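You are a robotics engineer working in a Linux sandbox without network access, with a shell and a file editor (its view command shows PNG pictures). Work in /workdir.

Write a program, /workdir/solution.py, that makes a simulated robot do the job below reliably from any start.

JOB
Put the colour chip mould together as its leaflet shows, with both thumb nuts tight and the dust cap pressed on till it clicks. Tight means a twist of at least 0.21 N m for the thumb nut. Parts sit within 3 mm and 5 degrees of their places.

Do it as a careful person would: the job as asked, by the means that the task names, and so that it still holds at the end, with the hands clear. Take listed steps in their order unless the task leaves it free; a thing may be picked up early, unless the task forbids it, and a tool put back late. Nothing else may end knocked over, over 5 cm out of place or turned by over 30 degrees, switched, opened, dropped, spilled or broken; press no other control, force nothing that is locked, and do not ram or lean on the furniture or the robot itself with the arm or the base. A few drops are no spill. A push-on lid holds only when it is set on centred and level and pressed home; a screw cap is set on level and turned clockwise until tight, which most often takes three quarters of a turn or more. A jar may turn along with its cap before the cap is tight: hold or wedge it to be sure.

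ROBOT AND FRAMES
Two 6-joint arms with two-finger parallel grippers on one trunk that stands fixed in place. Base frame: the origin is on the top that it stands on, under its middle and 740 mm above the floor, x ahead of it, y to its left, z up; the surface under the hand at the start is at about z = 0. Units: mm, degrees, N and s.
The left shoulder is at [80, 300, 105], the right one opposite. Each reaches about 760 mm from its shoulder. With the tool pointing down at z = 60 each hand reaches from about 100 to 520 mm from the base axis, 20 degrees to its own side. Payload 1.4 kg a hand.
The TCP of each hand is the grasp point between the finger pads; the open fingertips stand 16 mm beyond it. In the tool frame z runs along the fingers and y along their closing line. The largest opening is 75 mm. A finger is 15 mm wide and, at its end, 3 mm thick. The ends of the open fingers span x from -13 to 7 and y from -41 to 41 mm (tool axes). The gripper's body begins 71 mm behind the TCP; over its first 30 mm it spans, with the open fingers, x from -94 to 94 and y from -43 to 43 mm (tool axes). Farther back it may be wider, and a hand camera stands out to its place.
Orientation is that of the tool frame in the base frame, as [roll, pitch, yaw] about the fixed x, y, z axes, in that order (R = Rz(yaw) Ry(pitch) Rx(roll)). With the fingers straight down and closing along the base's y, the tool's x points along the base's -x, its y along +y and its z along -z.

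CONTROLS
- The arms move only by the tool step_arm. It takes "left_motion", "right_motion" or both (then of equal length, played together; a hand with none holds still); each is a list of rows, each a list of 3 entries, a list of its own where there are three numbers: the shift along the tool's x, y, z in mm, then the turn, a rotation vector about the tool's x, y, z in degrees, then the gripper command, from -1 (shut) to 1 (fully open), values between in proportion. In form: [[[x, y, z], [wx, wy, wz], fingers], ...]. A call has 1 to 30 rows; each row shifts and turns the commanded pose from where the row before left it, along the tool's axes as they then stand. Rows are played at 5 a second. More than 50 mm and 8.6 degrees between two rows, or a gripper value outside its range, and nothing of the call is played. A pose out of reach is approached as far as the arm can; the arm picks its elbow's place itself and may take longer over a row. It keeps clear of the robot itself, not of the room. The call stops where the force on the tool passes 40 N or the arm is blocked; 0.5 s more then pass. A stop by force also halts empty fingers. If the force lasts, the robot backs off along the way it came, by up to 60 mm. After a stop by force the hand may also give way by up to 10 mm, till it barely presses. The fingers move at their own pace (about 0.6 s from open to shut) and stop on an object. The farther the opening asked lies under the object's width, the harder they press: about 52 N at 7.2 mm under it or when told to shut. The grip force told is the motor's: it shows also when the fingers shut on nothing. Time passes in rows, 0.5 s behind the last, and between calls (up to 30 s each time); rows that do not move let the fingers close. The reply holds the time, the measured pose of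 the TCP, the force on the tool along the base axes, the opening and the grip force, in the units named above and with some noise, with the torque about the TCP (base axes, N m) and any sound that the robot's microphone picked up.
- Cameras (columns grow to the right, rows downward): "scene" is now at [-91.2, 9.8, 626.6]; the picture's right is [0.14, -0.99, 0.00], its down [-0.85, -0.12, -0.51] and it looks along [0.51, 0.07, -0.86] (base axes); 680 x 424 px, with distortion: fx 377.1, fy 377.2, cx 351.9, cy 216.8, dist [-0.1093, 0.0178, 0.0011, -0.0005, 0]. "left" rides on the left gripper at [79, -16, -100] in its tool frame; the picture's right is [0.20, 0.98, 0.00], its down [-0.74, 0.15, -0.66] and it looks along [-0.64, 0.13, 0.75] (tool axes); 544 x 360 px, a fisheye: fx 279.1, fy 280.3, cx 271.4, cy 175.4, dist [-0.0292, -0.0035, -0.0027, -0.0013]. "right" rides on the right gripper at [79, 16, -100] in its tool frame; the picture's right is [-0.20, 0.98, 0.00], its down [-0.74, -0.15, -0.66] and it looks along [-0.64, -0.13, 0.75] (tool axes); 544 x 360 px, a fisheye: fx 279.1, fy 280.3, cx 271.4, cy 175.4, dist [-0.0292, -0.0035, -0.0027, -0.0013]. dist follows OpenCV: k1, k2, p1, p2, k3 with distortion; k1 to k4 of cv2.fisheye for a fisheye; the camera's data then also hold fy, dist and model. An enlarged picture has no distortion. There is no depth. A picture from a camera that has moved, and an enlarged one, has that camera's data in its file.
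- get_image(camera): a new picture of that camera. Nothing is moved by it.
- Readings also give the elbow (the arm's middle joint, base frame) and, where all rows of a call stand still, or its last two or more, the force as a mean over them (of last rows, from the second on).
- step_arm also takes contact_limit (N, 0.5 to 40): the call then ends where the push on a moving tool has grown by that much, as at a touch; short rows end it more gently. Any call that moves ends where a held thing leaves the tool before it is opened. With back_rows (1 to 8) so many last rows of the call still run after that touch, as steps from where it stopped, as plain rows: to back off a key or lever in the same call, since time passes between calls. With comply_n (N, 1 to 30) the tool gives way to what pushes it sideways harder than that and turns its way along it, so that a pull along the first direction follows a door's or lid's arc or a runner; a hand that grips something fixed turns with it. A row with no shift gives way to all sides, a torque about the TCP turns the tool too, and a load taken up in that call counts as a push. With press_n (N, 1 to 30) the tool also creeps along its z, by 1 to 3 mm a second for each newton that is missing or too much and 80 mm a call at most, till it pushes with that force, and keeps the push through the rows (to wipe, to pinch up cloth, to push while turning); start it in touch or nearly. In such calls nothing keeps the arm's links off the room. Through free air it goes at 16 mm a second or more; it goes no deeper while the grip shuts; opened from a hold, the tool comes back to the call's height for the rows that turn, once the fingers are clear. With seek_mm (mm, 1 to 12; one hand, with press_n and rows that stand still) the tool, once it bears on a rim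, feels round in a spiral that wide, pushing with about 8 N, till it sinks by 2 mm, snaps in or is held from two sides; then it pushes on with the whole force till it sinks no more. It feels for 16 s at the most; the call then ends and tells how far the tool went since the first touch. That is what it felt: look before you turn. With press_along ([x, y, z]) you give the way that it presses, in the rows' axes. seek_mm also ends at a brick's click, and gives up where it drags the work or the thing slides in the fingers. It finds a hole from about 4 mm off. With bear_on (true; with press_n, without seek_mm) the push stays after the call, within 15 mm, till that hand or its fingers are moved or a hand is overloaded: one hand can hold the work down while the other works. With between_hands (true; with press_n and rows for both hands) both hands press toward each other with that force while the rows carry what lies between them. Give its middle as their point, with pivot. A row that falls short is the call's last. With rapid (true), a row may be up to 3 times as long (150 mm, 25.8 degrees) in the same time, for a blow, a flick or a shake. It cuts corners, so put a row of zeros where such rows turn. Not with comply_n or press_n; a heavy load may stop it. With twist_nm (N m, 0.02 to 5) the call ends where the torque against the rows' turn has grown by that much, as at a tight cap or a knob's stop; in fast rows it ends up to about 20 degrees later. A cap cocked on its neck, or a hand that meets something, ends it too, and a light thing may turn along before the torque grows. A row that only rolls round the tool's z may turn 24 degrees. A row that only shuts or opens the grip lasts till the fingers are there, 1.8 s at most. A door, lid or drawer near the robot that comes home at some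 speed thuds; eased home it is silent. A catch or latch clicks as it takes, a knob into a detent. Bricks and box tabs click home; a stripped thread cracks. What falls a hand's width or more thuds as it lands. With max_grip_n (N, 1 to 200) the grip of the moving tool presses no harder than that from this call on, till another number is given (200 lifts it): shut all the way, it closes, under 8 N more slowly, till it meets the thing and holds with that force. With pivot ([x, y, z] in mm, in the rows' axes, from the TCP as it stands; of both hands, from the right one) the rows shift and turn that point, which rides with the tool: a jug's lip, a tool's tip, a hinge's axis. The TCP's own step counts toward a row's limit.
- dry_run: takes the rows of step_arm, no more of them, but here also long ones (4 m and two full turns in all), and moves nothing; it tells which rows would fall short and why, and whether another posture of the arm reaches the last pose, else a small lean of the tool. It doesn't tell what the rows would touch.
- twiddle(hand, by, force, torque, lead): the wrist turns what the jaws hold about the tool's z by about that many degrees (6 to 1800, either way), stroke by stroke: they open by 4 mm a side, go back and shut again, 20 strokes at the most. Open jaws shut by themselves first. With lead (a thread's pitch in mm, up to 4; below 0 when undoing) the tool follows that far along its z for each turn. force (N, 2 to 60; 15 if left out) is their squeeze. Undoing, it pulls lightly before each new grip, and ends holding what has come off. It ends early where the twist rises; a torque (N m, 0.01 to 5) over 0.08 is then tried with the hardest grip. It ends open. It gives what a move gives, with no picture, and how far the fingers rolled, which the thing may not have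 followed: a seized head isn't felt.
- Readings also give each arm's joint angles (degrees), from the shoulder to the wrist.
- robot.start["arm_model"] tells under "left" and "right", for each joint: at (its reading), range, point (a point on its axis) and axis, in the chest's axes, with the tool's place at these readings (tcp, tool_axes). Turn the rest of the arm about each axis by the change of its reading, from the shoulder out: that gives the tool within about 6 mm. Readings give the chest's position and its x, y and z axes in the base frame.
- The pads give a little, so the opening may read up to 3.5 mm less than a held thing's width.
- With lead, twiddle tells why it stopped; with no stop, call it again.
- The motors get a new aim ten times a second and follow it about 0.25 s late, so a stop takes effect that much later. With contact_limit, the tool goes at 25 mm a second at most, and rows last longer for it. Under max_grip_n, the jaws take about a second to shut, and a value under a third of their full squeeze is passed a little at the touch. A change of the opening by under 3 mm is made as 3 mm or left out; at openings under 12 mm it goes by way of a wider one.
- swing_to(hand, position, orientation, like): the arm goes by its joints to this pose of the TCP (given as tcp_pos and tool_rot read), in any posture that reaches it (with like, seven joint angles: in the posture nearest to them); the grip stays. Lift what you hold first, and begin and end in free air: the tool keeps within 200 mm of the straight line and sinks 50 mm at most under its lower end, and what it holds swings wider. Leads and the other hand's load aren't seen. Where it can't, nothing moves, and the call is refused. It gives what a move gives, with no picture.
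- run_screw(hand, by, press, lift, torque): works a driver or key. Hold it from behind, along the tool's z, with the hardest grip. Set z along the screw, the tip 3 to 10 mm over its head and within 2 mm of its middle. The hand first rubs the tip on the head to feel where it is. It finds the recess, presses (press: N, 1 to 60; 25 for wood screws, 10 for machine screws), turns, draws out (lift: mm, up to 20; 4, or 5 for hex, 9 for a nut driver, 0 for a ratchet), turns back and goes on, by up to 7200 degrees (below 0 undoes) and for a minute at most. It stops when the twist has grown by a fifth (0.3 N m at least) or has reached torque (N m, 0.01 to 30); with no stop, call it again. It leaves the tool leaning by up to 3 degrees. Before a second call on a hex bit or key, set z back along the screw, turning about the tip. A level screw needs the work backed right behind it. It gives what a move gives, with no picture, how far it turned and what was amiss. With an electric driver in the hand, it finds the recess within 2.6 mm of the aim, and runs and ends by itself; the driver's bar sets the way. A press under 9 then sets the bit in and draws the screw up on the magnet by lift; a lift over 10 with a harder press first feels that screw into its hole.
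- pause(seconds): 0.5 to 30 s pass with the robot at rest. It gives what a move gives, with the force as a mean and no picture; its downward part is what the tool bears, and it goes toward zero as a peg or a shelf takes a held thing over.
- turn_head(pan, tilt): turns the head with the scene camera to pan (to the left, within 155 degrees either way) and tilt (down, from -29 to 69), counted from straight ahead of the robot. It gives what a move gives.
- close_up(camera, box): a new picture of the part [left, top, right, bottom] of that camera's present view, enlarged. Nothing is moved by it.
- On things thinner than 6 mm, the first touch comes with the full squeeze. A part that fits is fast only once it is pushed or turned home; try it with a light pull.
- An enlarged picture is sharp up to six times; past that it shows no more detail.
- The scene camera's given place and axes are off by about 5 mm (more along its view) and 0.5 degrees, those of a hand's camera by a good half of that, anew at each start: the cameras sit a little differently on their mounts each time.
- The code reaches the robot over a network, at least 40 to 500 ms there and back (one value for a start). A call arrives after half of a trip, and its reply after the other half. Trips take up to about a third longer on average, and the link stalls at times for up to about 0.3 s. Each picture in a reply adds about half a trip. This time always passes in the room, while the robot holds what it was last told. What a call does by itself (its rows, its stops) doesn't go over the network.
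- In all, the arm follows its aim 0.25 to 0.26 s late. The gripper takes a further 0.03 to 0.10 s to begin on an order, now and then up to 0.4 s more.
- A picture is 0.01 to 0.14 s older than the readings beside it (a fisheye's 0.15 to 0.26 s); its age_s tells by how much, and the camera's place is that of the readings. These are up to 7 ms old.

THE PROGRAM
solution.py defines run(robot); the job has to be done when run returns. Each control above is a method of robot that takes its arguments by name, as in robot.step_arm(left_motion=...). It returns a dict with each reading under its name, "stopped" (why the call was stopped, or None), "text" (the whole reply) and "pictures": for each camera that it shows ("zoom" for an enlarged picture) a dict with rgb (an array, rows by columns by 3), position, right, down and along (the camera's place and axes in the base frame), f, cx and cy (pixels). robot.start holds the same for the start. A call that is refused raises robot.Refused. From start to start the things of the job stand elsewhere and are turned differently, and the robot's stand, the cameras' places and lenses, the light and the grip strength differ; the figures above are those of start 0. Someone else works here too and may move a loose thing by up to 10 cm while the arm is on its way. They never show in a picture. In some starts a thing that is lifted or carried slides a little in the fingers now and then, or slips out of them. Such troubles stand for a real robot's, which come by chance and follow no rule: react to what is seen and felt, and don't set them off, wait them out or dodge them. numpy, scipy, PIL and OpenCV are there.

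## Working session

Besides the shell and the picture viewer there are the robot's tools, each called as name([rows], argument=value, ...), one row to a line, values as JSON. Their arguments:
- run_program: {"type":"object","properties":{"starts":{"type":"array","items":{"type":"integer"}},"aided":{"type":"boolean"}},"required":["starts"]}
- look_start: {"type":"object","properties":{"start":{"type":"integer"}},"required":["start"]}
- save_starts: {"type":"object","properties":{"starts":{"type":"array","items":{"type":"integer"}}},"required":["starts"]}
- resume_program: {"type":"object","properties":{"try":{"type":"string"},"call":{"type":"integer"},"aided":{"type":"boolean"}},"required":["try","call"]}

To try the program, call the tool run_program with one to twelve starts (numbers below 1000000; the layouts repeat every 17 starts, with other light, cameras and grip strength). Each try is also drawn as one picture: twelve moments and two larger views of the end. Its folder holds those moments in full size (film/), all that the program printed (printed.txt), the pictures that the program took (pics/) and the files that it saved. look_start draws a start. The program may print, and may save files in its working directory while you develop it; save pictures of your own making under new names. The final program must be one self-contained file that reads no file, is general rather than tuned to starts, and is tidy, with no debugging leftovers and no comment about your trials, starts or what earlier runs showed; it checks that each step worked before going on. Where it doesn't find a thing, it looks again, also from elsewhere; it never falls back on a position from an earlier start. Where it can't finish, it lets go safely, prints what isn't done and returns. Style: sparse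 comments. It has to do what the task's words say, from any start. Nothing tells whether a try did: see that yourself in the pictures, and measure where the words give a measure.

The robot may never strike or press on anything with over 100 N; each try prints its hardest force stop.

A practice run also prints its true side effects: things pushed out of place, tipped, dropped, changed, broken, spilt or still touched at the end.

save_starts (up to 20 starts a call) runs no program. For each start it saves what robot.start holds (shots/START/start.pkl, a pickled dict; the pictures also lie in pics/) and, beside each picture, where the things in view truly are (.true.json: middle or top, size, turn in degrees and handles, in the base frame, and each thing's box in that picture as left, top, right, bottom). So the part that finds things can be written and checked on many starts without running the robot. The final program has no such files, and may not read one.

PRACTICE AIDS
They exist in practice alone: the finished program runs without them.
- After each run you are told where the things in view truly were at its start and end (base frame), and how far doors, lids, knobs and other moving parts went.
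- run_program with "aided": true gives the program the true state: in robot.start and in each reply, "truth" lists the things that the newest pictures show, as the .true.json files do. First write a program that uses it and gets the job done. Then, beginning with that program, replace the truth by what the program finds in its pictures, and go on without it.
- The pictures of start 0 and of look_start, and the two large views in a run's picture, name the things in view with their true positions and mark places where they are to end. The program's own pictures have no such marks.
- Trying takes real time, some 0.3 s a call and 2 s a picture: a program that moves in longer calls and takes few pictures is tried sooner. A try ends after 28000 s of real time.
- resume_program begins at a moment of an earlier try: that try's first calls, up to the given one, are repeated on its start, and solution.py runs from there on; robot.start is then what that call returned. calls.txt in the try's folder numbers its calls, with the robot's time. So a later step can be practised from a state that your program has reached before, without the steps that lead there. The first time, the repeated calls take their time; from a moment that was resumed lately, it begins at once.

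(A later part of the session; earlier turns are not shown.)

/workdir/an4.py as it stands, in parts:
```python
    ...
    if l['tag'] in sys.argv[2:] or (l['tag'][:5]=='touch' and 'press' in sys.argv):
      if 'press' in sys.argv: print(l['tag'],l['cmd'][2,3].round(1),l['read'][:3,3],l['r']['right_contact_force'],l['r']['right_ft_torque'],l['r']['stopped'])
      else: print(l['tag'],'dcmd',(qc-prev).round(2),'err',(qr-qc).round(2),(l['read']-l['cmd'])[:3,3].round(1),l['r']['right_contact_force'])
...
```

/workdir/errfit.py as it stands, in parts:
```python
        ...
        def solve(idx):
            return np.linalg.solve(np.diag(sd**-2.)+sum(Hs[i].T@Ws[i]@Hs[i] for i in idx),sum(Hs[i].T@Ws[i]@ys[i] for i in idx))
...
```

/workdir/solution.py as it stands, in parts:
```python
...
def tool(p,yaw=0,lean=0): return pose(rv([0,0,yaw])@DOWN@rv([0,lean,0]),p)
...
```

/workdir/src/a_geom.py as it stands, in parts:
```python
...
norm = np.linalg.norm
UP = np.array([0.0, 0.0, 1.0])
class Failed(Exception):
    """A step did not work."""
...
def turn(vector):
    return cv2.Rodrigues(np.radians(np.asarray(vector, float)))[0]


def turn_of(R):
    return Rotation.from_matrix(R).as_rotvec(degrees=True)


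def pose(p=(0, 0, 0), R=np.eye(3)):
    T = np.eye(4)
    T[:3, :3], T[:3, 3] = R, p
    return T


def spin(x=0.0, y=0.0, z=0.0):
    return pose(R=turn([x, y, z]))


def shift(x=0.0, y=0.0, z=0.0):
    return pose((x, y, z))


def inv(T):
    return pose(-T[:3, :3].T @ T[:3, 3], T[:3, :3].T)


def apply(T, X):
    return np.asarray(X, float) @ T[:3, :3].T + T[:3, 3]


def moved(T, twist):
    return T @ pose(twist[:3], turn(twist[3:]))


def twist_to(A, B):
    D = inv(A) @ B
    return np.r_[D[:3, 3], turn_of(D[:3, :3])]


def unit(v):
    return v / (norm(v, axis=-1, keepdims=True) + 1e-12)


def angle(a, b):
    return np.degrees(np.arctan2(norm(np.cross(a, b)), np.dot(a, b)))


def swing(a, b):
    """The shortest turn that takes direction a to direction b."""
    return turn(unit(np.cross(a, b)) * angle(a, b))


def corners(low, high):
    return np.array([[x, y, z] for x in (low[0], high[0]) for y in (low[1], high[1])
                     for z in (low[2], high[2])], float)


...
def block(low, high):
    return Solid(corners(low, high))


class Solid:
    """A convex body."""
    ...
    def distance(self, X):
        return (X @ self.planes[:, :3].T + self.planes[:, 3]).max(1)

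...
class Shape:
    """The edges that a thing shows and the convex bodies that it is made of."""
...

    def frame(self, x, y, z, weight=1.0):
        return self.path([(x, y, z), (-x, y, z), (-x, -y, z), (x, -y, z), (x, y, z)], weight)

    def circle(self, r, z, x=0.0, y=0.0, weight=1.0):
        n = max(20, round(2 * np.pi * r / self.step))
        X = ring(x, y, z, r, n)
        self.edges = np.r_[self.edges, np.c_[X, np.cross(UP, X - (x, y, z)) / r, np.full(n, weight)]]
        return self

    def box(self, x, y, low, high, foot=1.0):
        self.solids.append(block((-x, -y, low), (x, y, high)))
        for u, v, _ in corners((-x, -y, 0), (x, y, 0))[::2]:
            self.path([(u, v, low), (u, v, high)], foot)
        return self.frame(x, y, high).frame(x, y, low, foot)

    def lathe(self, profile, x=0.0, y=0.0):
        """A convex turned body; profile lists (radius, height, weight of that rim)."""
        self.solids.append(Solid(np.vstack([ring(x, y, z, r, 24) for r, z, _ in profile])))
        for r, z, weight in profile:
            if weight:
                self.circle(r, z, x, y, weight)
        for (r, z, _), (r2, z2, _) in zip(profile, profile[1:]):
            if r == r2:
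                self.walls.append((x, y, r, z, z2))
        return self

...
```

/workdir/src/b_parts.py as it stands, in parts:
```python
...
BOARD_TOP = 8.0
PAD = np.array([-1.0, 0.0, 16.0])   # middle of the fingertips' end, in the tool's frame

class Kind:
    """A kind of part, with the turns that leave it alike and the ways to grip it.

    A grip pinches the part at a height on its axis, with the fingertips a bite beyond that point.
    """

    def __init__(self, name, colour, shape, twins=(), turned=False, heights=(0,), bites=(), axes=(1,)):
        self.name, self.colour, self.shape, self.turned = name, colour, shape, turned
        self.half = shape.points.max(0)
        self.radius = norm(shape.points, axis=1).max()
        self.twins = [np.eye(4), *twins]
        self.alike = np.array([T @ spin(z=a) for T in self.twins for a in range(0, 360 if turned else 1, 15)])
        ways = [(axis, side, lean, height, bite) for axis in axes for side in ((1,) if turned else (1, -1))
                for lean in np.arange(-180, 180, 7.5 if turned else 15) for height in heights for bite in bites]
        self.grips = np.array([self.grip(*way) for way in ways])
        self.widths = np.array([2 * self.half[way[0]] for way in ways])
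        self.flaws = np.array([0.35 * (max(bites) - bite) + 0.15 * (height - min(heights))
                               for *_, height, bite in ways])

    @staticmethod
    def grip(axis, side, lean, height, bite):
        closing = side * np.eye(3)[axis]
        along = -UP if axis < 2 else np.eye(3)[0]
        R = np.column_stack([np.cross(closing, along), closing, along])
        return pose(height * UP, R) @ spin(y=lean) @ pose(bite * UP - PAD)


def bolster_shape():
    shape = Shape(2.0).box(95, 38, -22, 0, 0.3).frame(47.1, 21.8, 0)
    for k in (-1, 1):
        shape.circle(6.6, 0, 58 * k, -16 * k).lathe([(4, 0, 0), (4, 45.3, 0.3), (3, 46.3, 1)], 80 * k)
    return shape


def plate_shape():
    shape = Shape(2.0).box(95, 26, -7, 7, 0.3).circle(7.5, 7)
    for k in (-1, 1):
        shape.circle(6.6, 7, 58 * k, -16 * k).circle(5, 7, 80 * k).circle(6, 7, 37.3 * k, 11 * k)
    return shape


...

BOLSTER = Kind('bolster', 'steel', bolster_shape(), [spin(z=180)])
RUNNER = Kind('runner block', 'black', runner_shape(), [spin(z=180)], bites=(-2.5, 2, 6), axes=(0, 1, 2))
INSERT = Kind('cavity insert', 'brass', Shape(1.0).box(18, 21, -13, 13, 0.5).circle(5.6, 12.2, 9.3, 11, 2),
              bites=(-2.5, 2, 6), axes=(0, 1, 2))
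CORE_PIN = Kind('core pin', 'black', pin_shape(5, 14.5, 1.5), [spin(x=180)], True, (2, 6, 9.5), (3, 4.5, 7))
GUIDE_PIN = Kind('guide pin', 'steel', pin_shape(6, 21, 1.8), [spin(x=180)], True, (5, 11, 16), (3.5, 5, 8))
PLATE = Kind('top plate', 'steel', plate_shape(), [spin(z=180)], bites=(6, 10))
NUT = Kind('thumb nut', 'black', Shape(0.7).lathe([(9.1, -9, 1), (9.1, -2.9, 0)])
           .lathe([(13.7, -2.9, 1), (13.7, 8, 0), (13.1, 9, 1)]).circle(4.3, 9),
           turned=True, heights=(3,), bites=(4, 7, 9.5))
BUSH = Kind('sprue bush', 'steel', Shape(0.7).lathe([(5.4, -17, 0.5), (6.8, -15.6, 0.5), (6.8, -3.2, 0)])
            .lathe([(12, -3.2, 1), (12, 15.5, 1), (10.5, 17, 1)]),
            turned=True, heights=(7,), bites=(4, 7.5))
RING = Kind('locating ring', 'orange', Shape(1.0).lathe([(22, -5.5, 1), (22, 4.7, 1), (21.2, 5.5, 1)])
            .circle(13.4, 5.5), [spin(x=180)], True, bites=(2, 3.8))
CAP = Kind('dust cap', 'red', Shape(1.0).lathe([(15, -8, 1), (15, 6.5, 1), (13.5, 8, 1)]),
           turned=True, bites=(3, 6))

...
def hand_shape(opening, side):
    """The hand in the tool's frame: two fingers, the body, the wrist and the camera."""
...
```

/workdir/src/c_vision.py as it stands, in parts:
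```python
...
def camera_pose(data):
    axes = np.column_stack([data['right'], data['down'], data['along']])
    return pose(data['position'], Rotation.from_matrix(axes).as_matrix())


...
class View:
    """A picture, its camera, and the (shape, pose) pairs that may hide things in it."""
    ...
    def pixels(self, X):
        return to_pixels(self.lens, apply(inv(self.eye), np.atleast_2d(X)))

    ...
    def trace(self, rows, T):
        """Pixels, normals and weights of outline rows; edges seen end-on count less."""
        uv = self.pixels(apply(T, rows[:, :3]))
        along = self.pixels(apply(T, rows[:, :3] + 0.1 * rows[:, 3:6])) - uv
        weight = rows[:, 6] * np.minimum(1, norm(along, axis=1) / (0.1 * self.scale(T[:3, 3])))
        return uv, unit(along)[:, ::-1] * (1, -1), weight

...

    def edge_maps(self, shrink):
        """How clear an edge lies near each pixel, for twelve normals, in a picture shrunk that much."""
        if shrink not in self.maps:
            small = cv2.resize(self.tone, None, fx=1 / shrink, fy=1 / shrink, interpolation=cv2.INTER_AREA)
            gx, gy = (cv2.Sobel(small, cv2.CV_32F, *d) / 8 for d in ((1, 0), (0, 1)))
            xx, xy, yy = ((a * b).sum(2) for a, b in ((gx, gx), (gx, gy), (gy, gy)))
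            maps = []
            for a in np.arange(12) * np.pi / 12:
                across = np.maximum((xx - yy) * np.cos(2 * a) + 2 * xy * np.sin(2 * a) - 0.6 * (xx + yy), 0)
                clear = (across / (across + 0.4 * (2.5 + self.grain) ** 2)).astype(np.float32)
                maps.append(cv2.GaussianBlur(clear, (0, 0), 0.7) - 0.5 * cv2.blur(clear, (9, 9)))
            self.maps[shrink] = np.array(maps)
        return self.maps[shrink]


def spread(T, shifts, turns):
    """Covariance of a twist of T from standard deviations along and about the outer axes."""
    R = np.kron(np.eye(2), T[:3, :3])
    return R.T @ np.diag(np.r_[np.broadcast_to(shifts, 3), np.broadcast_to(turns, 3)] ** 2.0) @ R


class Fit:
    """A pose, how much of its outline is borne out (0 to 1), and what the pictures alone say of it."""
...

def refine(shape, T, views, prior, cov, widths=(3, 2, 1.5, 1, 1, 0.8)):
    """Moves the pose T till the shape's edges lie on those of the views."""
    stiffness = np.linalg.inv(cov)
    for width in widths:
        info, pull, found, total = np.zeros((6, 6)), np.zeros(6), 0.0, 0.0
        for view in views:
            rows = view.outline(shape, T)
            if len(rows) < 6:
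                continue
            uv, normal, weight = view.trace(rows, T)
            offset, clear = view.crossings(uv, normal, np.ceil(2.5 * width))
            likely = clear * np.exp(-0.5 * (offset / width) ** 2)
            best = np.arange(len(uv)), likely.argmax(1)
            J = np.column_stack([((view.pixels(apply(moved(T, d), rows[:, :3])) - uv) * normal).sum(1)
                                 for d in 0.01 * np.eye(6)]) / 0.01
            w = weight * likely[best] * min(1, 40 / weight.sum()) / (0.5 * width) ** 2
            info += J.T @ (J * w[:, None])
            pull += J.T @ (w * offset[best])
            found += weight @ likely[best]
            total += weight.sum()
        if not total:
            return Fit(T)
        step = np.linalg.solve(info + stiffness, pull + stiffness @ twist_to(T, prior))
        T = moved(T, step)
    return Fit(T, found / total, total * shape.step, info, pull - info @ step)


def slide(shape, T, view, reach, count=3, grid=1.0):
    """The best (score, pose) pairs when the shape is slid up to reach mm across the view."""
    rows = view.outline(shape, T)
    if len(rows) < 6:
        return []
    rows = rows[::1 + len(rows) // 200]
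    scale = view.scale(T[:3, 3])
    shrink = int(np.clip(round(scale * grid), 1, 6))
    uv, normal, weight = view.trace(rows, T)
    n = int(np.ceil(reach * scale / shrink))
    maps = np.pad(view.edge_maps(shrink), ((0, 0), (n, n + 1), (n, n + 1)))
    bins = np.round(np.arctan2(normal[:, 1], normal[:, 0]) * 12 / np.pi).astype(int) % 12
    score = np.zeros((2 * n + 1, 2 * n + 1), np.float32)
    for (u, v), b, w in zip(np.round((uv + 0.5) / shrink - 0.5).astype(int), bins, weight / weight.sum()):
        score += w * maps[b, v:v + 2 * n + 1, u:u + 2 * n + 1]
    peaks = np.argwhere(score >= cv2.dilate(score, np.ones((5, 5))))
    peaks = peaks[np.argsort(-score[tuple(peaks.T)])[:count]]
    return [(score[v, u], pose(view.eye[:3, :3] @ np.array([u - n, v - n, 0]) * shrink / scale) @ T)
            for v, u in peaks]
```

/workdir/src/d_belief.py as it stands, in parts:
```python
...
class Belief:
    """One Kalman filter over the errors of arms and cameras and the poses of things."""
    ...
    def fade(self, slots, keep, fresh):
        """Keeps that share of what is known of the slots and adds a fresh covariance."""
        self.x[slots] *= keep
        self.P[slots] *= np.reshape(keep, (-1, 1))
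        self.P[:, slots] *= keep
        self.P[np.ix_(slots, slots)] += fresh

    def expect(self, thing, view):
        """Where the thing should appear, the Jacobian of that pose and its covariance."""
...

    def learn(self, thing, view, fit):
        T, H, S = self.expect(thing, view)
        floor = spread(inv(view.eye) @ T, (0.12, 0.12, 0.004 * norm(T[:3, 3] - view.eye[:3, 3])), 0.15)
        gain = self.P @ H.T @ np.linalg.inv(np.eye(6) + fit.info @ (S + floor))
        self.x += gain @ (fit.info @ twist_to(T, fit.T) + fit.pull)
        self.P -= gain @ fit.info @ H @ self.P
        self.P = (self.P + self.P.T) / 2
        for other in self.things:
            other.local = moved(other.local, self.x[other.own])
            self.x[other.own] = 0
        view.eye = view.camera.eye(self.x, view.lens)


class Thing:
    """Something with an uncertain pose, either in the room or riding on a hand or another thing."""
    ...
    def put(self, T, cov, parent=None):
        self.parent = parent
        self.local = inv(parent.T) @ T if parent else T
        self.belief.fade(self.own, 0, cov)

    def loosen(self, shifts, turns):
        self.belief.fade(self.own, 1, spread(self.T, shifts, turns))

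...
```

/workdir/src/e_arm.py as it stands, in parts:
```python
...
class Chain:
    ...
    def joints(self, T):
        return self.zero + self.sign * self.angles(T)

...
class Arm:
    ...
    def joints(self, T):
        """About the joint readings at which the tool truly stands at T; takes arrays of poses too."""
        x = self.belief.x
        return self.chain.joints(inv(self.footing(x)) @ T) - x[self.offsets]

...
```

View /workdir/v/a.png

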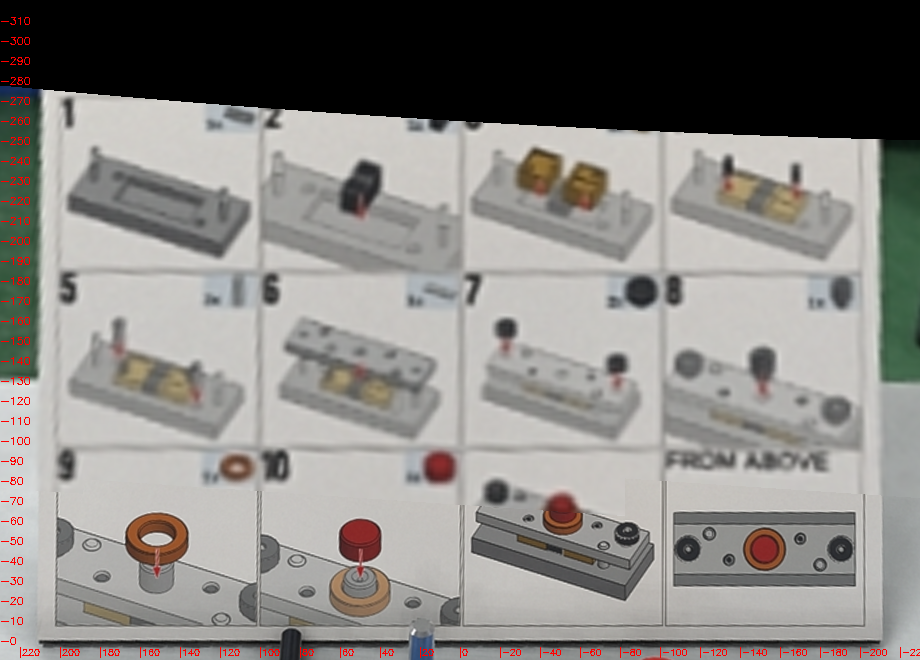

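```bash
cd /workdir && python3 - <<'E'
s=open('src/a_geom.py').read()
a=s.index('    def frame(self');b=s.index('    def circle(self')
s=s[:a]+'''    def frame(self, x, y, z, weight=1.0, at=(0, 0)):
        return self.path(np.add([(x, y, z), (-x, y, z), (-x, -y, z), (x, -y, z), (x, y, z)], (*at, 0)), weight)

'''+s[b:]
a=s.index('    def box(self');b=s.index('    def lathe(self')
s=s[:a]+'''    def box(self, x, y, low, high, foot=1.0, at=(0, 0)):
        points = corners((-x, -y, low), (x, y, high)) + (*at, 0)
        self.solids.append(Solid(points))
        for post in points.reshape(4, 2, 3):
            self.path(post, foot)
        return self.frame(x, y, high, 1.0, at).frame(x, y, low, foot, at)

'''+s[b:]
s+='''

def gap(a, A, b, B, limit):
    """The distance between shapes a and b at poses A and B, or the limit if it is more."""
    there, back = inv(B) @ A, inv(A) @ B
    middles, radii = apply(there, [s.middle for s in a.solids]), np.array([s.radius for s in a.solids])
    for other in b.solids:
        for i in np.flatnonzero(other.distance(middles) - radii < limit):
            solid = a.solids[i]
            limit = min(limit, other.distance(apply(there, solid.skin)).min(),
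                        solid.distance(apply(back, other.skin)).min())
    return limit


'''
s=s.replace('''def inv(T):''','''def raised(T, by):
    return shift(z=by) @ T


def inv(T):''')
open('src/a_geom.py','w').write(s)

s=open('src/b_parts.py').read()
a=s.index('class Kind');b=s.index('def bolster_shape')
s=s[:a]+'''class Kind:
    """A kind of thing, with the turns that leave it alike, the ways it may lie and the ways to grip it.

    A grip pinches the part at a height on its axis, with the fingertips a bite beyond that point.
    """

    def __init__(self, name, colour, shape, twins=(), turned=False, heights=(0,), bites=(0,), axes=(1,)):
        self.name, self.colour, self.shape, self.turned = name, colour, shape, turned
        self.half = shape.points.max(0)
        self.radius = norm(shape.points, axis=1).max()
        twins = [np.eye(4), *twins]
        self.alike = np.array([T @ spin(z=a) for T in twins for a in range(0, 360 if turned else 1, 15)])
        self.faces = [np.eye(4), spin(y=90), spin(y=180)]
        if turned:
            self.faces = self.faces[:4 - len(twins)]
            tilts = [(0, 1), (25, 8), (55, 14), (90, 20), (125, 14), (155, 8), (180, 1)][:10 - 3 * len(twins)]
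            ways = [(1, 1, lean, height, bite) for lean in np.arange(-135, 136, 7.5)
                    for height in heights for bite in bites] + [(2, 1, 0, 0, bite) for bite in bites]
            self.attitudes = [spin(z=360 * i / n) @ spin(y=tilt) for tilt, n in tilts for i in range(n)]
        else:
            self.faces += [spin(x=90), spin(y=-90), spin(x=-90)][:5 - 2 * len(twins)]
            ways = [(axis, side, lean, 0, bite) for axis in axes for side in (1, -1)
                    for lean in range(-180, 180, 15) for bite in bites]
            self.attitudes = [spin(z=a) @ face for face in self.faces for a in range(0, 360, 15)]
        self.grips = np.array([self.grip(*way) for way in ways])
        self.widths = np.array([2 * self.half[way[0]] for way in ways])
        self.flaws = np.array([0.35 * (max(bites) - bite) + 0.15 * abs(height - heights[0]) + 2 * (axis == 2)
                               for axis, _, _, height, bite in ways])

    @staticmethod
    def grip(axis, side, lean, height, bite):
        closing = side * np.eye(3)[axis]
        along = -UP if axis < 2 else np.eye(3)[0]
        R = np.column_stack([np.cross(closing, along), closing, along])
        return pose(height * UP, R) @ spin(y=lean) @ pose(bite * UP - PAD)

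    def bottom(self, T):
        return apply(T, self.shape.points)[:, 2].min()


def board_shape():
    shape = Shape(4.0).box(150, 320, 0, BOARD_TOP, 0).box(15, 95, BOARD_TOP, 20, 0.5, (85, 200))
    shape.box(20, 20, BOARD_TOP, 22, 0.5, (87, -155))
    shape.solids += [block((42, y - 4, BOARD_TOP), (108, y + 4, 16)) for y in (18, -58)]
    return shape


def leaflet_shape():
    lean = spin(y=30)
    shape = Shape(4.0, [Solid(apply(lean, corners((0, -210, -2), (4, 210, 305))))])
    for y in (-210, -203, -101, 0, 101, 203, 210):
        shape.path(apply(lean, [(0, y, 8), (0, y, 180)]), 0.5)
    for z in (0, 7, 96):
        shape.path(apply(lean, [(0, -203, z), (0, 203, z)]))
    return shape


def stand_shape():
    """The table, the head's pole and the feet of the arms."""
    shape = Shape(4.0, [block((-300, -1000, -50), (1000, 1000, 0))]).lathe([(48, 0, 0), (42, 300, 0)])
    for y in (-300, 300):
        shape.lathe([(42, 0, 0), (42, 55, 0), (60, 80, 0), (60, 140, 0)], 60, y)
        shape.solids.append(block((24, y - 100, 0), (96, y + 100, 3)))
    return shape


'''+s[b:]
s=s.replace("BOLSTER = Kind(","""STAND = Kind('stand', None, stand_shape())
BOARD = Kind('kit board', 'blue', board_shape())
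LEAFLET = Kind('leaflet', None, leaflet_shape())
FINGERS = Kind('fingers', 'black', Shape(1.0, [block((0, 0, 0), (1, 1, 1))]))
BOLSTER = Kind(""")
s=s.replace("""(13.1, 9, 1)]).circle(4.3, 9),""","""(13.1, 9, 1)]).circle(4.3, 9).circle(4.3, -9),""")
s=s.replace("""(13.5, 8, 1)]),
           turned""","""(13.5, 8, 1)]).circle(12, -8),
           turned""")
s=s.replace(""".circle(13.4, 5.5), [spin""",""".circle(13.4, 5.5).circle(13, -5.5), [spin""")
open('src/b_parts.py','w').write(s)

s=open('src/c_vision.py').read()
s=s.replace('''def refine(shape, T, views, prior, cov, widths=(3, 2, 1.5, 1, 1, 0.8)):
    """Moves the pose T till the shape's edges lie on those of the views."""
    stiffness = np.linalg.inv(cov)
    for width in widths:''','''def refine(shape, T, views, prior, cov, off=1.0):
    """Moves the pose T, whose edges may be off by some mm, till they lie on those of the views."""
    stiffness = np.linalg.inv(cov)
    scale = views[0].scale(T[:3, 3])
    fine = max(0.8, 0.17 * scale)
    for width in (*np.geomspace(max(off * scale, 2 * fine), fine, 7), fine):''')
s=s.replace("    shrink = int(np.clip(round(scale * grid), 1, 6))","    shrink = int(np.clip(round(scale * grid), 1, 10))")
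s=s.replace('''    maps = np.pad(view.edge_maps(shrink), ((0, 0), (n, n + 1), (n, n + 1)))
''','''    maps = view.edge_maps(shrink, n)
''')
s=s.replace('''    def edge_maps(self, shrink):
        """How clear an edge lies near each pixel, for twelve normals, in a picture shrunk that much."""
        if shrink not in self.maps:''','''    def edge_maps(self, shrink, pad):
        """How clear an edge lies near each pixel, for twelve normals, in a picture shrunk and padded."""
        if (shrink, pad) not in self.maps:''')
s=s.replace('''            self.maps[shrink] = np.array(maps)
        return self.maps[shrink]''','''            self.maps[shrink, pad] = np.pad(maps, ((0, 0), (pad, pad + 1), (pad, pad + 1)))
        return self.maps[shrink, pad]''')
s=s.replace("    n = int(np.ceil(reach * scale / shrink))","    n = 4 * int(np.ceil(reach * scale / shrink / 4))")
s+='''

def grid_for(kind):
    return float(np.clip(kind.radius / 14, 0.8, 2.0))


def search(kind, guesses, view, reach, tries=8):
    """The best fit of a part that lies about as in one of the guesses, up to reach mm from it."""
    grid = grid_for(kind)
    hits = sorted((hit for T in guesses for hit in slide(kind.shape, T, view, reach, 2, grid)),
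                  key=lambda hit: -hit[0])

    def polished(T, off):
        cov = spread(T, 4, 10)
        cov[5, 5] *= 0.01 if kind.turned else 1
        return refine(kind.shape, T, [view], T, cov, off)

    def merit(fit):
        return fit.score + 0.04 * (fit.T[2, 2] > 0.8)

    best = max((polished(T, 1.2 * grid) for _, T in hits[:tries]), key=merit, default=Fit(guesses[0]))
    return max([best, *(polished(best.T @ spin(*flip), 0.5) for flip in 180 * np.eye(3))], key=merit)
'''
open('src/c_vision.py','w').write(s)

s=open('src/d_belief.py').read()
s=s.replace('''    def learn(self''','''    def match(self, thing, view):
        """The best fit of a thing near where it is expected."""
        T, _, S = self.expect(thing, view)
        kind, shape = thing.kind, thing.shape
        draws = np.random.default_rng(0).multivariate_normal(np.zeros(6), S, 40)
        across = np.std(draws[:, :3] @ T[:3, :3].T @ view.eye[:3, :2], 0).max()
        wobble = np.radians(draws[:, 3:].std(0).max()) * norm(shape.edges[:, :3], axis=1).max()
        guesses = [T] + [moved(T, d) for d in draws[:int(3 * wobble ** 2)]]
        hits = [hit for G in guesses for hit in slide(shape, G, view, 3 * across + 1, 2, grid_for(kind))]
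        hits = sorted(hits, key=lambda hit: -hit[0])[:4]

        def surprise(fit):
            off = twist_to(T, fit.T)
            return off @ np.linalg.solve(S, off)

        off = np.clip(wobble, 0.7, 2.5)
        fits = [refine(shape, G, [view], T, S, off) for G in (T, *(hit[1] for hit in hits))]
        fit = max(fits, key=lambda fit: fit.score - 0.003 * surprise(fit))
        fit.surprise = surprise(fit)
        return fit

    def learn(self''')
s+='''

class Head:
    """The scene camera."""

    def __init__(self, robot, belief):
        self.robot, self.belief = robot, belief
        self.lens_slots = belief.add(np.zeros(6), [4, 4, 8, 0.45, 0.45, 0.45])
        self.lens = robot.start['pictures']['scene']

    def eye(self, x, lens):
        return moved(camera_pose(lens), x[self.lens_slots])

    def face(self, point):
        self.robot.turn_head(pan=float(np.degrees(np.arctan2(point[1], point[0] + 65))), tilt=60)
        self.lens = self.robot.get_image(camera='scene')['pictures']['scene']

    def look(self, points, blockers=()):
        size = np.array(self.lens['rgb'].shape[1::-1])
        uv = np.clip(View(self.lens, self).pixels(points), 0, size)
        half = np.maximum(np.ptp(uv, axis=0), size / 6) / 2
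        middle = np.clip((uv.min(0) + uv.max(0)) / 2, half, size - half)
        reply = self.robot.close_up(camera='scene', box=[int(v) for v in (*(middle - half), *(middle + half))])
        return View(reply['pictures']['zoom'], self, blockers)
'''
open('src/d_belief.py','w').write(s)
E
cat > src/f_plan.py <<'E'


# ---------------------------------------------------------------- planning

class Move:
    """One pick and place: the tool stands at part.T @ take, then at goal @ leave."""

    def __init__(self, arm, take, width, opening, goal, leave, seat, cost):
        self.arm, self.take, self.width, self.opening = arm, take, width, opening
        self.goal, self.leave, self.seat, self.cost = goal, leave, seat, cost


class Planner:
    """Finds the cheapest chain of grips that brings a part to a seat, by way of free spots if need be."""
    HOVER = 45.0
    REGRIP = 14.0

    def __init__(self, arms, room):
        self.arms, self.room = arms, room

    def clearance(self, shape, T, limit, apart=()):
        for thing in self.room():
            if thing not in apart:
                limit = gap(shape, T, thing.shape, thing.T, limit)
        return limit

    def rough_costs(self, arm, tools, floor):
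        """What reach, lean and nearness to the floor cost at these tool poses."""
        q = arm.joints(tools)
        slack = np.minimum(arm.chain.slack(q), arm.chain.slack(arm.joints(raised(tools, self.HOVER))) + 2)
        over = (tools[:, 2, :3] @ hand_shape(10, arm.side).points.T).min(1) + tools[:, 2, 3] - floor
        wrist = (tools[:, :3, 3] + tools[:, :3, :3] @ arm.chain.wrist)[:, :2]
        foot = arm.chain.point[0, :2]
        along = np.clip(((wrist - foot) @ -foot) / ((wrist - foot) ** 2).sum(1), 0, 1)
        clear = ((norm(foot + along[:, None] * (wrist - foot), axis=1) > 85) & (norm(wrist - foot, axis=1) > 130)
                 & (norm(wrist - foot * (1, -1), axis=1) > 170) & (slack > 3) & (over > 0.6))
        lean = np.degrees(np.arccos(np.clip(-tools[:, 2, 2], -1, 1)))
        cost = (lean / 25) ** 2 + 25 / np.maximum(slack, 3) + 2.5 / np.maximum(over, 0.6)
        return np.where(clear, cost + 6 * np.abs(tools[:, 2, 1]) + 0.004 * np.abs(q[:, 5]), np.inf)

    def room_cost(self, arm, tool, width, part):
        """What the things around cost at this tool pose, and the opening that fits between them."""
        best = np.inf, 0
        for spare, extra in ((12, 0), (7, 1.5), (4.5, 4)):
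            opening = min(75, round(width + spare))
            hand = hand_shape(opening, arm.side)
            if extra < best[0] and self.clearance(hand, tool, 1, [part]) > 0.4:
                near = 6 - self.clearance(hand, raised(tool, 5), 6, [part])
                best = min(best, (extra + near ** 2 / 3, opening))
        return best

    def plan(self, part, seats, rests, lean):
        """The first move toward a seat. seats and rests are poses; lean limits the tool's lean at a seat."""
        kind = part.kind
        states = np.array([part.T, *seats, *rests])
        is_seat = (np.arange(len(states)) > 0) & (np.arange(len(states)) <= len(seats))
        poses = states[:, None] @ kind.alike
        down = -poses[..., 2, :3] @ kind.grips[:, :3, 2].T
        level = np.abs(poses[..., 2, :3] @ kind.grips[:, :3, 1].T)
        least = np.cos(np.radians(np.where(is_seat, lean, 62)))[:, None, None]
        s, a, g = np.nonzero((down > least) & (level < (0.14 if kind.turned else 0.6)))
        tools = poses[s, a] @ kind.grips[g]
        floors = np.array([kind.bottom(T) for T in states])
        count = len(kind.grips)
        cost = np.full((*poses.shape[:2], 2 * count), np.inf)
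        for i, arm in enumerate(self.arms):
            change = np.minimum(0.02 * np.abs(arm.joints(tools) - arm.q).max(1), 2) * (s == 0)
            cost[s, a, i * count + g] = (self.rough_costs(arm, tools, floors[s]) + kind.flaws[g] / 2 + change
                                         + 25 * (1 - down[s, a, g]) * is_seat[s])
        table, openings = cost.min(1), {}
        for _ in range(2500):
            route, total = self.cheapest(table, is_seat)
            steps = [(s, cost[s, :, w].argmin(), w) for s, w in route]
            fresh = [step for step in steps if step not in openings]
            if not fresh:
                break
            for s, a, w in fresh:
                extra, openings[s, a, w] = self.room_cost(self.arms[w // count], poses[s, a] @ kind.grips[w % count],
                                                          kind.widths[w % count], part)
                cost[s, a, w] += extra
                table[s, w] = cost[s, :, w].min()
        if fresh or not steps:
            raise Failed(f'no grip brings the {kind.name} to its place')
        (_, a, w), (s, b, _) = steps[:2]
        grip = kind.grips[w % count]
        return Move(self.arms[w // count], kind.alike[a] @ grip, kind.widths[w % count],
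                    [openings[step] for step in steps[:2]], states[s], kind.alike[b] @ grip,
                    s - 1 if is_seat[s] else None, total)

    def cheapest(self, table, is_seat):
        """The cheapest route from state 0 as (state, way of gripping) pairs, and its cost."""
        to_go, rounds = np.where(is_seat, 0, np.inf), []
        for _ in range(4):
            ends = table + to_go[:, None]
            ends[0] = np.inf
            end = ends.argmin(0)
            costs = table + ends.min(0) + self.REGRIP
            way = costs.argmin(1)
            to_go = np.where(is_seat, 0, costs.min(1))
            rounds.append((way, end))
        route, state = [], 0
        while np.isfinite(to_go[0]) and not is_seat[state]:
            way, end = rounds.pop()
            route += [(state, way[state]), (end[way[state]], way[state])]
            state = route[-1][0]
        return route, to_go[0]

    def path(self, arm, goal, least_lift=0):
        """Legs of tool poses to the goal, with the arm tipped back at the shoulder as far as is needed."""
        load = arm.load

        def room(T):
            free = self.clearance(arm.shape, T, 18, [load])
            return self.clearance(load.shape, T @ load.local, free, [load]) if load else free

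        start, end = arm.joints(arm.T), arm.joints(goal)
        need = min(room(arm.T), room(goal)) - 1
        for lift in (0, 4, 8, 12, 17, 23, 30):
            back = lift * np.eye(6)[1]
            stops = [start, start - back, end - back, end] if lift else [start, end]
            legs = [self.leg(arm, a, b) for a, b in zip(stops, stops[1:])]
            if lift >= least_lift and all(room(T) >= need for leg in legs for T in leg):
                break
        return legs

    @staticmethod
    def leg(arm, a, b):
        far = norm(np.diff([arm.tool(q)[:3, 3] for q in np.linspace(a, b, 5)], axis=0), axis=1).sum()
        n = int(max(far / 18, np.abs(b - a).max() / 4.5)) + 2
        return [arm.tool(a + (b - a) * (1 - np.cos(np.pi * i / n)) / 2) for i in range(1, n + 1)]
E
cat > src/h_job.py <<'E'


# ---------------------------------------------------------------- the job

class Seat:
    """A place for a part on a host. The part begins to go in when it is depth mm above that place."""

    def __init__(self, host, local, depth):
        self.host, self.local, self.depth = host, local, depth

    @property
    def T(self):
        return self.host.T @ self.local


class Job(Lookout):
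    def __init__(self, robot):
        super().__init__(robot)
        self.planner = Planner(self.arms, self.room)
        self.parked = set()

    # moving about

    def travel(self, arm, goal, least_lift=0):
        self.parked.discard(arm)
        for leg in self.planner.path(arm, goal, least_lift):
            arm.trace(leg, 45)

    def park(self, arm):
        if arm not in self.parked:
            aside = np.clip(self.board.T[1, 3] + 200 * arm.side, -300, 300)
            heading = spin(z=np.degrees(np.arcsin(aside / 330)))
            self.travel(arm, shift(60, 300 * arm.side) @ heading @ shift(330, 0, 190) @ spin(y=160), 8)
            self.parked.add(arm)

    def use(self, arm):
        for other in self.arms:
            if other is not arm:
                self.park(other)

    def calibrate(self, arm):
        """Learns the errors of the arm and its camera from the fingers and the bolster."""
        self.use(arm)
        fingers = Thing(self.belief, FINGERS, arm.T, np.zeros((6, 6)))
        fingers.put(arm.T, np.zeros((6, 6)), arm)
        middle = self.bolster.T[:3, 3]
        heading = np.degrees(np.arctan2(*(middle - arm.chain.point[0])[1::-1]))
        for yaw, lean, roll, opening in ((0, 0, 0, 70), (60, 15, -8, 40), (10, -22, 8, 15), (-60, 5, 8, 55)):
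            for outward in range(0, 50, 10):
                R = (spin(z=heading) @ spin(y=-outward) @ spin(z=yaw) @ spin(y=180 + lean) @ spin(x=roll))
                T = pose(middle - apply(R, arm.seat[:3, 3] + (230 + outward) * unit(np.array([-0.42, 0, 0.9])))) @ R
                T = raised(T, max(0, 105 - apply(T, arm.shape.points)[:, 2].min()))
                if arm.chain.slack(arm.joints(T)) > 4 and self.planner.clearance(arm.shape, T, 30) > 20:
                    arm.grip(opening)
                    self.travel(arm, T)
                    view = arm.look(np.r_[self.outline(self.bolster), apply(arm.T, [(0, 0, -25)])])
                    fingers.shape = arm.shape
                    self.observe(fingers, view, 0.45)
                    self.observe(self.bolster, view)
                    break

    # taking and putting

    def rests(self, part):
        """Poses on free spots of the board in which the part may be put down to be gripped anew."""
        kind = part.kind
        faces = kind.faces if part.T[2, 2] < 0.5 and self.upright(part) < 0.5 else kind.faces[:1]
        poses = [spin(z=yaw) @ face for face in faces
                 for yaw in range(0, 1 if kind.turned and face[2, 2] ** 2 > 0.5 else 360, 30)]
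        return [shift(x, y, BOARD_TOP - kind.bottom(T)) @ T for x, y in self.free_spots(part) for T in poses]

    @staticmethod
    def upright(part):
        return (part.T @ part.kind.alike)[:, 2, 2].max()

    def plan(self, part, seats):
        lean = 1 if part.kind in (NUT, CAP) else 16
        return self.planner.plan(part, [seat.T for seat in seats], self.rests(part), lean)

    def take(self, part, seats):
        """Looks at the part from close by, grips it and lifts it."""
        kind, move = part.kind, self.plan(part, seats)
        for _ in range(4):
            arm, hover = move.arm, raised(part.T @ move.take, Planner.HOVER)
            self.use(arm)
            self.travel(arm, hover)
            arm.grip(min(75, move.width + 25))
            self.inspect(arm, part)
            move = self.plan(part, seats)
            off = twist_to(hover, raised(part.T @ move.take, Planner.HOVER))
            if move.arm is arm and norm(off[:3]) < 25 and norm(off[3:]) < 25:
                break
        else:
            raise Failed(f'the {kind.name} does not stay where it was seen')
        arm.grip(move.opening[0])
        arm.go(raised(part.T @ move.take, Planner.HOVER - 10), 3)
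        tips = apply(part.T @ move.take, PAD)[2]
        arm.go(raised(part.T @ move.take, apply(part.T, kind.shape.points)[:, 2].max() - tips + 7), 1.5)
        part.loosen((1, 1, 0), (0, 0, 1))
        if not self.observe(part, arm.look(self.outline(part, 4))):
            raise Lost(part)
        arm.go(raised(part.T @ move.take, 4), 1.0)
        arm.go(part.T @ move.take, 0.8)
        arm.grip(0)
        if abs(arm.opening - move.width + 1.5) > 3.5:
            arm.grip(move.opening[0])
            arm.trace([raised(arm.T, Planner.HOVER)])
            raise Lost(part)
        held, meant = inv(arm.T) @ part.T, inv(move.take)
        closing = meant[1, :3]
        held = pose(held[:3, 3] * (1, 0, 1), swing(held[:3, :3] @ closing, (0, 1, 0)) @ held[:3, :3])
        part.put(arm.T @ held, spread(held, (1.2, 0.3, 1.2), (0.7, 2, 0.7)), arm)
        arm.load = part
        arm.go(raised(arm.T, Planner.HOVER), 3, step=12)
        self.check_load(arm, arm.look(self.outline(part, 6)))
        return move

    def check_load(self, arm, view):
        """Finds how the part now lies in the fingers."""
        part = arm.load
        for slid in (1, 4, 10):
            self.belief.fade(part.own, 1, spread(part.local, (slid, 0.1, slid), (0.2, 2.5 * slid, 0.2)))
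            if arm.opening > 3 and self.observe(part, view, 0.5):
                return
        raise Failed(f'the {part.kind.name} is not seen in the hand')

    def tool_for(self, arm, goal, move):
        """The tool's pose that brings its load to the goal."""
        part = arm.load
        T = goal @ move.leave @ inv(move.take)
        if part.kind.turned:
            R = (goal @ move.leave @ part.local)[:3, :3]
            T = pose(T[:3, 3], swing(R[:, 2], T[:3, 2]) @ R)
        return T @ inv(part.local)

    def release(self, arm, move, host=None):
        part = arm.load
        arm.lag = np.zeros(3)
        arm.trace([raised(arm.T, -1)])
        part.put(part.T, spread(part.T, 1, 2), host)
        arm.load = None
        arm.grip(move.opening[1])
        arm.trace([raised(arm.T, Planner.HOVER + 5)], 8)

    def put_down(self, move):
        arm, part = move.arm, move.arm.load
        self.travel(arm, raised(self.tool_for(arm, move.goal, move), Planner.HOVER - 15))
        self.check_load(arm, arm.look(self.outline(part, 6)))
        T = self.tool_for(arm, move.goal, move)
        arm.go(raised(T, 6), 1.5)
        arm.trace([raised(T, -3)], 2)
        self.release(arm, move)
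        part.put(pose(part.T[:3, 3] * (1, 1, 0) + move.goal[:3, 3] * UP, part.T[:3, :3]), spread(part.T, 2, 3))

    def sight(self, arm, seat, wide):
        """Measures the load and its host in one picture."""
        part, host = arm.load, seat.host
        points = self.outline(host) if wide else apply(seat.T, corners(-part.kind.half - 12, part.kind.half + 12))
        view = arm.look(np.r_[points, self.outline(part, 3)])
        self.check_load(arm, view)
        if wide and not self.find_host(host, view):
            raise Failed(f'the {host.kind.name} is not seen')
        if not wide:
            self.observe(host, view)

    def find_host(self, host, view):
        for shifted in (0.5, 4, 12):
            self.bolster.loosen((shifted, shifted, 0), (0, 0, shifted / 2))
            if self.observe(self.bolster, view) and (host is self.bolster or self.observe(host, view)):
                return True
        return False

    def above(self, arm, T):
        return (arm.T @ arm.load.local)[2, 3] - (T @ arm.load.local)[2, 3]

    def stir(self, arm, T, radius, twist):
        """Circles round T, to let the load find its way in."""
        hold = pose(arm.load.T[:3, 3])
        a = np.linspace(0, 4 * np.pi, 17)
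        size = np.sin(a / 4) ** 0.5
        arm.trace([shift(*(radius * k * np.array([np.cos(b), np.sin(b)]))) @ hold
                   @ spin(z=twist * k * np.sin(1.5 * b)) @ inv(hold) @ T for b, k in zip(a, size)])

    def insert(self, move, seat):
        """Lowers the load into its seat; the soft arm presses with about 0.7 N for each mm that it lags."""
        arm, part, depth = move.arm, move.arm.load, seat.depth
        twist = 0 if part.kind.turned else 150 / part.kind.radius ** 1.2

        def at(height):
            return raised(self.tool_for(arm, seat.T, move), height)

        self.travel(arm, at(depth + 32))
        arm.go(at(depth + 30), 3)
        self.sight(arm, seat, True)
        for attempt in range(5):
            arm.go(at(depth + 7), 1.0, step=8)
            self.sight(arm, seat, False)
            for height in (5, 3.5, 2.5):
                arm.go(at(depth + height), 0.5, 2)
            arm.trace([at(depth - 7)], 2.5)
            for radius in (2, 3.5):
                if self.above(arm, at(depth)) > -3.5:
                    self.stir(arm, at(depth - 7), radius, twist)
            for height in np.arange(depth - 15, -13, -8):
                if self.above(arm, at(max(height + 8, 0))) > 3.5:
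                    break
                arm.trace([at(max(height, -6))], 3)
                if self.above(arm, at(max(height, 0))) > 2:
                    self.stir(arm, at(max(height, -6)), 2, twist / 2)
            if self.above(arm, at(0)) < 2.5:
                return
            arm.trace([at(depth + 10)], 5)
        raise Failed(f'the {part.kind.name} does not go in')

    def install(self, kind, seats):
        """Puts a part of this kind into one of the seats and returns it with that seat."""
        part = min(self.loose(kind), key=lambda part: self.plan(part, seats).cost)
        for _ in range(6):
            move = self.take(part, seats)
            if move.seat is None:
                self.put_down(move)
                continue
            seat = seats[move.seat]
            self.insert(move, seat)
            self.release(move.arm, move, seat.host)
            self.observe(part, move.arm.look(self.outline(part, 25)))
            return part, seat
        raise Failed(f'the {kind.name} is not in its place')

    def fill(self, kind, seats):
        parts = []
        while seats:
            part, seat = self.install(kind, seats)
            seats = [other for other in seats if other is not seat]
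            parts.append(part)
        return parts

    def assemble(self):
        self.survey()
        for arm in self.arms:
            self.calibrate(arm)
        bolster, ends = self.bolster, (np.eye(4), spin(z=180))
        self.fill(RUNNER, [Seat(bolster, shift(z=-1), 14)])
        inserts = self.fill(INSERT, [Seat(bolster, end @ shift(28.6, 0, -1), 26) for end in ends])
        self.fill(CORE_PIN, [Seat(insert, shift(9.3, 11, 13.5), 13) for insert in inserts])
        self.fill(GUIDE_PIN, [Seat(bolster, end @ shift(58, -16, 7), 14) for end in ends])
        self.fill(PLATE, [Seat(bolster, shift(z=19), 34)])


def run(robot):
    try:
        Job(robot).assemble()
    except Failed as trouble:
        print('Not done:', trouble)
E
cat > src/g_look.py <<'E'


# ---------------------------------------------------------------- finding things

class Lost(Failed):
    """A part is not where it was believed to be."""

    def __init__(self, part):
        super().__init__(f'the {part.kind.name} is not where it was')
        self.part = part


class Lookout:
    """Knows the things in the room and finds them."""

    def __init__(self, robot):
        self.robot, self.belief = robot, Belief()
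        self.head = Head(robot, self.belief)
        self.arms = [Arm(robot, name, self.belief) for name in ('left', 'right')]
        self.things = []
        self.board = self.bolster = None
        self.add(STAND, np.eye(4), 0, 0)

    def add(self, kind, T, shifts, turns):
        self.things.append(Thing(self.belief, kind, T, spread(T, shifts, turns)))
        return self.things[-1]

    def room(self):
        return self.things

    def loose(self, kind):
        return [thing for thing in self.things if thing.kind is kind and not thing.parent]

    @staticmethod
    def outline(thing, margin=0.0):
        points = thing.shape.points
        return apply(thing.T, corners(points.min(0) - margin, points.max(0) + margin))

    def screen(self, view, thing):
        """Notes in the view what may hide this thing."""
        middle, hands = thing.T[:3, 3], [arm for arm in self.arms if arm is view.camera]
        others = [other for other in self.things[1:] if other is not thing and other.kind is not LEAFLET]
        view.blockers = [(other.shape, other.T) for other in hands + others
                         if norm(other.T[:3, 3] - middle) < 350 and other.shape is not thing.shape or other in others]

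    def observe(self, thing, view, least=0.55):
        """Fits the thing where it is expected and learns from it if the picture bears it out."""
        self.screen(view, thing)
        fit = self.belief.match(thing, view)
        good = fit.score > least and fit.surprise < 40
        if good:
            self.belief.learn(thing, view, fit)
        return good

    def settle(self, part, T, eye, doubt):
        """Takes the part to be at T, but resting on what lies under it."""
        kind = part.kind
        if kind.turned:
            T = max(T @ kind.alike[::24], key=lambda T: T[2, 2])
            T = spin(z=np.degrees(np.arctan2(T[1, 2], T[0, 2]))) @ spin(y=angle(T[:3, 2], UP)) + pose(T[:3, 3], 0)
            T[3, 3] = 1
        ups = [T[:3, 2], -T[:3, 2]] + ([unit(np.cross(T[:3, 1], T[:3, 2])), -T[:3, 0]] if kind.turned
                                       else [*T[:3, :2].T, *-T[:3, :2].T])
        up = max(ups, key=lambda v: v[2])
        flat = angle(up, UP) < 4
        if flat:
            T = pose(T[:3, 3], swing(up, UP) @ T[:3, :3])
        levels = [0.0] + [apply(thing.T, solid.points)[:, 2].max() for thing in self.things[1:] if thing is not part
                          for solid in thing.shape.solids
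                          if solid.distance(apply(inv(thing.T), T[:3, 3] - np.outer(range(0, 40, 3), UP))).min() < 1]
        sunk = min((level - kind.bottom(T) for level in levels), key=abs)
        if abs(sunk) < 5:
            ray = T[:3, 3] - eye
            T = pose(ray * sunk / ray[2]) @ T
        sure = flat and abs(sunk) < 5
        cov = spread(T, (doubt, doubt, 0.4 if sure else 2), (0.4, 0.4, 4) if sure else 4)
        part.put(T, cov)

    def inspect(self, arm, part):
        """Finds from close by how a loose part lies."""
        kind, at = part.kind, part.T[:3, 3]
        view = arm.look(at + corners([-kind.radius - 12] * 3, [kind.radius + 12] * 3) * (1, 1, 0.4))
        self.screen(view, part)
        guesses = [part.T] + ([] if kind is PLATE else [pose(at) @ attitude for attitude in kind.attitudes])
        fit = search(kind, guesses, view, 20)
        if fit.score < 0.55:
            raise Lost(part)
        self.settle(part, fit.T, view.eye[:3, 3], 4)
        if not self.observe(part, view):
            raise Lost(part)

    def free_spots(self, part):
        """A few places on the board that lie well clear of everything."""
        probe = Shape(1.0, [block((-1, -1, 0), (1, 1, 1))])
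        grid = [apply(self.board.T, (x, y, 15)) for x in range(-105, 106, 30) for y in range(-270, 271, 30)]
        others = [thing for thing in self.things[1:] if thing is not part]
        shapes = [(Shape(1.0, thing.shape.solids[thing is self.board:]), thing.T) for thing in others]
        free = np.array([min(gap(probe, pose(p), shape, T, 70) for shape, T in shapes) for p in grid])
        merit = np.where(free > part.kind.radius + 12, free - 0.1 * norm(grid - self.bolster.T[:3, 3], axis=1), -np.inf)
        spots = []
        while len(spots) < 5 and np.isfinite(merit.max()):
            spots.append(grid[merit.argmax()][:2])
            merit[norm(np.array(grid)[:, :2] - spots[-1], axis=1) < 80] = -np.inf
        return spots
E
cat > z_truth.py <<'E'


# ---- dev only: coarse survey from the truth
def _survey(self):
    th=self.robot.start['truth'];K={k.name:k for k in(RUNNER,INSERT,CORE_PIN,GUIDE_PIN,PLATE,NUT,BUSH,RING,CAP)}
    by=[t for t in th if t['name']=='top plate'][0]['centre'][1]+20
    self.board=self.add(BOARD,shift(315,by),(3,3,0),(0,0,.5));self.add(LEAFLET,shift(497,by,2),0,0)
    for arm in self.arms: self.park(arm)
    th=self.robot.get_image(camera='scene')['truth']
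    for t in th:
        T=pose(t['centre'],turn([0,0,t['yaw']])) if 'yaw' in t else None
        if t['name']=='mould bolster':
            self.bolster=self.add(BOLSTER,raised(T,-12),(2,2,.2) if t['tilt']<1 else 4,(.1,.1,1) if t['tilt']<1 else 6)
        elif t['name'] in K:
            self.add(K[t['name']],T@spin(y=t['tilt'] if K[t['name']].turned else 0),3,5)
Job.survey=_survey
E
cat > z_debug.py <<'E'


# ---- dev only: logging
import time as _time, pickle as _pickle
_N=[0];_LOG=open('log.txt','w');_T0=_time.time()
np.set_printoptions(suppress=True,linewidth=200,precision=1)
def _p(*a): print('%5.0f'%(_time.time()-_T0),*a,file=_LOG,flush=True)
def _save(view,items,label):
    im=np.clip(view.rgb,0,255).astype(np.uint8)
    for shape,T,col in items:
        rows=view.outline(shape,T)
        if len(rows):
            for u,v in view.pixels(apply(T,rows[:,:3])): im[int(round(v)),int(round(u))]=col
    im=np.ascontiguousarray(im[:,:,::-1]);_N[0]+=1
    cv2.putText(im,'%d %s'%(_N[0],label),(4,18),0,.6,(0,255,255),1);cv2.imwrite('o%03d.jpg'%_N[0],im,[1,92]);return _N[0]
def _wrap(cls,name,after=None,before=None):
    f=getattr(cls,name)
    def g(self,*a,**k):
        if before: before(self,*a,**k)
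        r=f(self,*a,**k)
        if after: after(r,self,*a,**k)
        return r
    setattr(cls,name,g)
def _match(fit,self,thing,view):
    T=thing.T;d=twist_to(T,fit.T);R=T[:3,:3]
    n=_save(view,[(thing.shape,T,(255,0,0)),(thing.shape,fit.T,(0,255,0))],'%s %.2f'%(thing.kind.name,fit.score))
    _p('  o%d %s score %.2f seen %.0f sur %.0f d'%(n,thing.kind.name,fit.score,fit.seen,fit.surprise),R@d[:3],R@d[3:],'at',fit.T[:3,3])
_wrap(Belief,'match',_match)
_search=search
def search(kind,guesses,view,*a,**k):
    fit=_search(kind,guesses,view,*a,**k)
    if isinstance(view.camera,Arm):
        n=_save(view,[(kind.shape,fit.T,(0,255,0))],'search %s %.2f'%(kind.name,fit.score))
        _p('  o%d search %s %.2f'%(n,kind.name,fit.score),fit.T[:3,3],'axis',fit.T[:3,2]*10)
    return fit
def _plan(m,self,part,*a):
    T=part.T@m.take;G=m.goal@m.leave
    _p('plan',part.kind.name,m.arm.name,'cost %.1f'%m.cost,'from',T[:3,3],'z',T[:3,2]*10,'to',G[:3,3],'z',G[:3,2]*10,'seat',m.seat,m.opening)
_wrap(Planner,'plan',_plan)
_wrap(Arm,'grip',lambda r,s,o,*a:_p('  grip',s.name,o,'->',s.opening,s.reply[s.name+'_grasp_force']))
def _go(r,s,T,*a,**k): _p('  go',T[:3,3],'miss',s.T[:3,3]-T[:3,3],turn_of(s.T[:3,:3]@T[:3,:3].T),'lag',s.lag)
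_wrap(Arm,'go',_go)
_wrap(Job,'above',lambda r,s,arm,T:_p('  above %.1f'%r,'part at',arm.load.T[:3,3],'off',(arm.T-T)[:2,3],'F',arm.reply[arm.name+'_contact_force']))
_wrap(Job,'stir',before=lambda s,arm,T,r,t:_p('  stir',r))
_wrap(Job,'check_load',lambda r,s,arm,v:_p('  held',arm.load.local[:3,3],'axis',arm.load.local[:3,2]*57.3))
def _inst(r,s,*a): _p('INSTALLED',r[0].kind.name,twist_to(r[1].T,r[0].T),'clock',s.arms[0].reply['clock'])
_wrap(Job,'install',_inst)
def _note(r,s,reply):
    for line in reply.get('text','').split('\n'):
        if 'sound' in line or 'heard' in line or 'click' in line: _p('  SOUND',line)
    if reply.get('stopped'): _p('  STOPPED',reply['stopped'])
_wrap(Arm,'note',_note)
_wrap(Job,'calibrate',lambda r,s,arm:_p('CAL',arm.name,s.belief.x[arm.lens_slots]))
E
cat > build.sh <<'E'
#!/bin/bash
# usage: build.sh [extra dev files]
cd /workdir; cat src/*.py "$@" > solution.py; python3 -m py_compile solution.py
E
chmod +x build.sh; ./build.sh z_truth.py z_debug.py && echo ok
```

```text
ok
```

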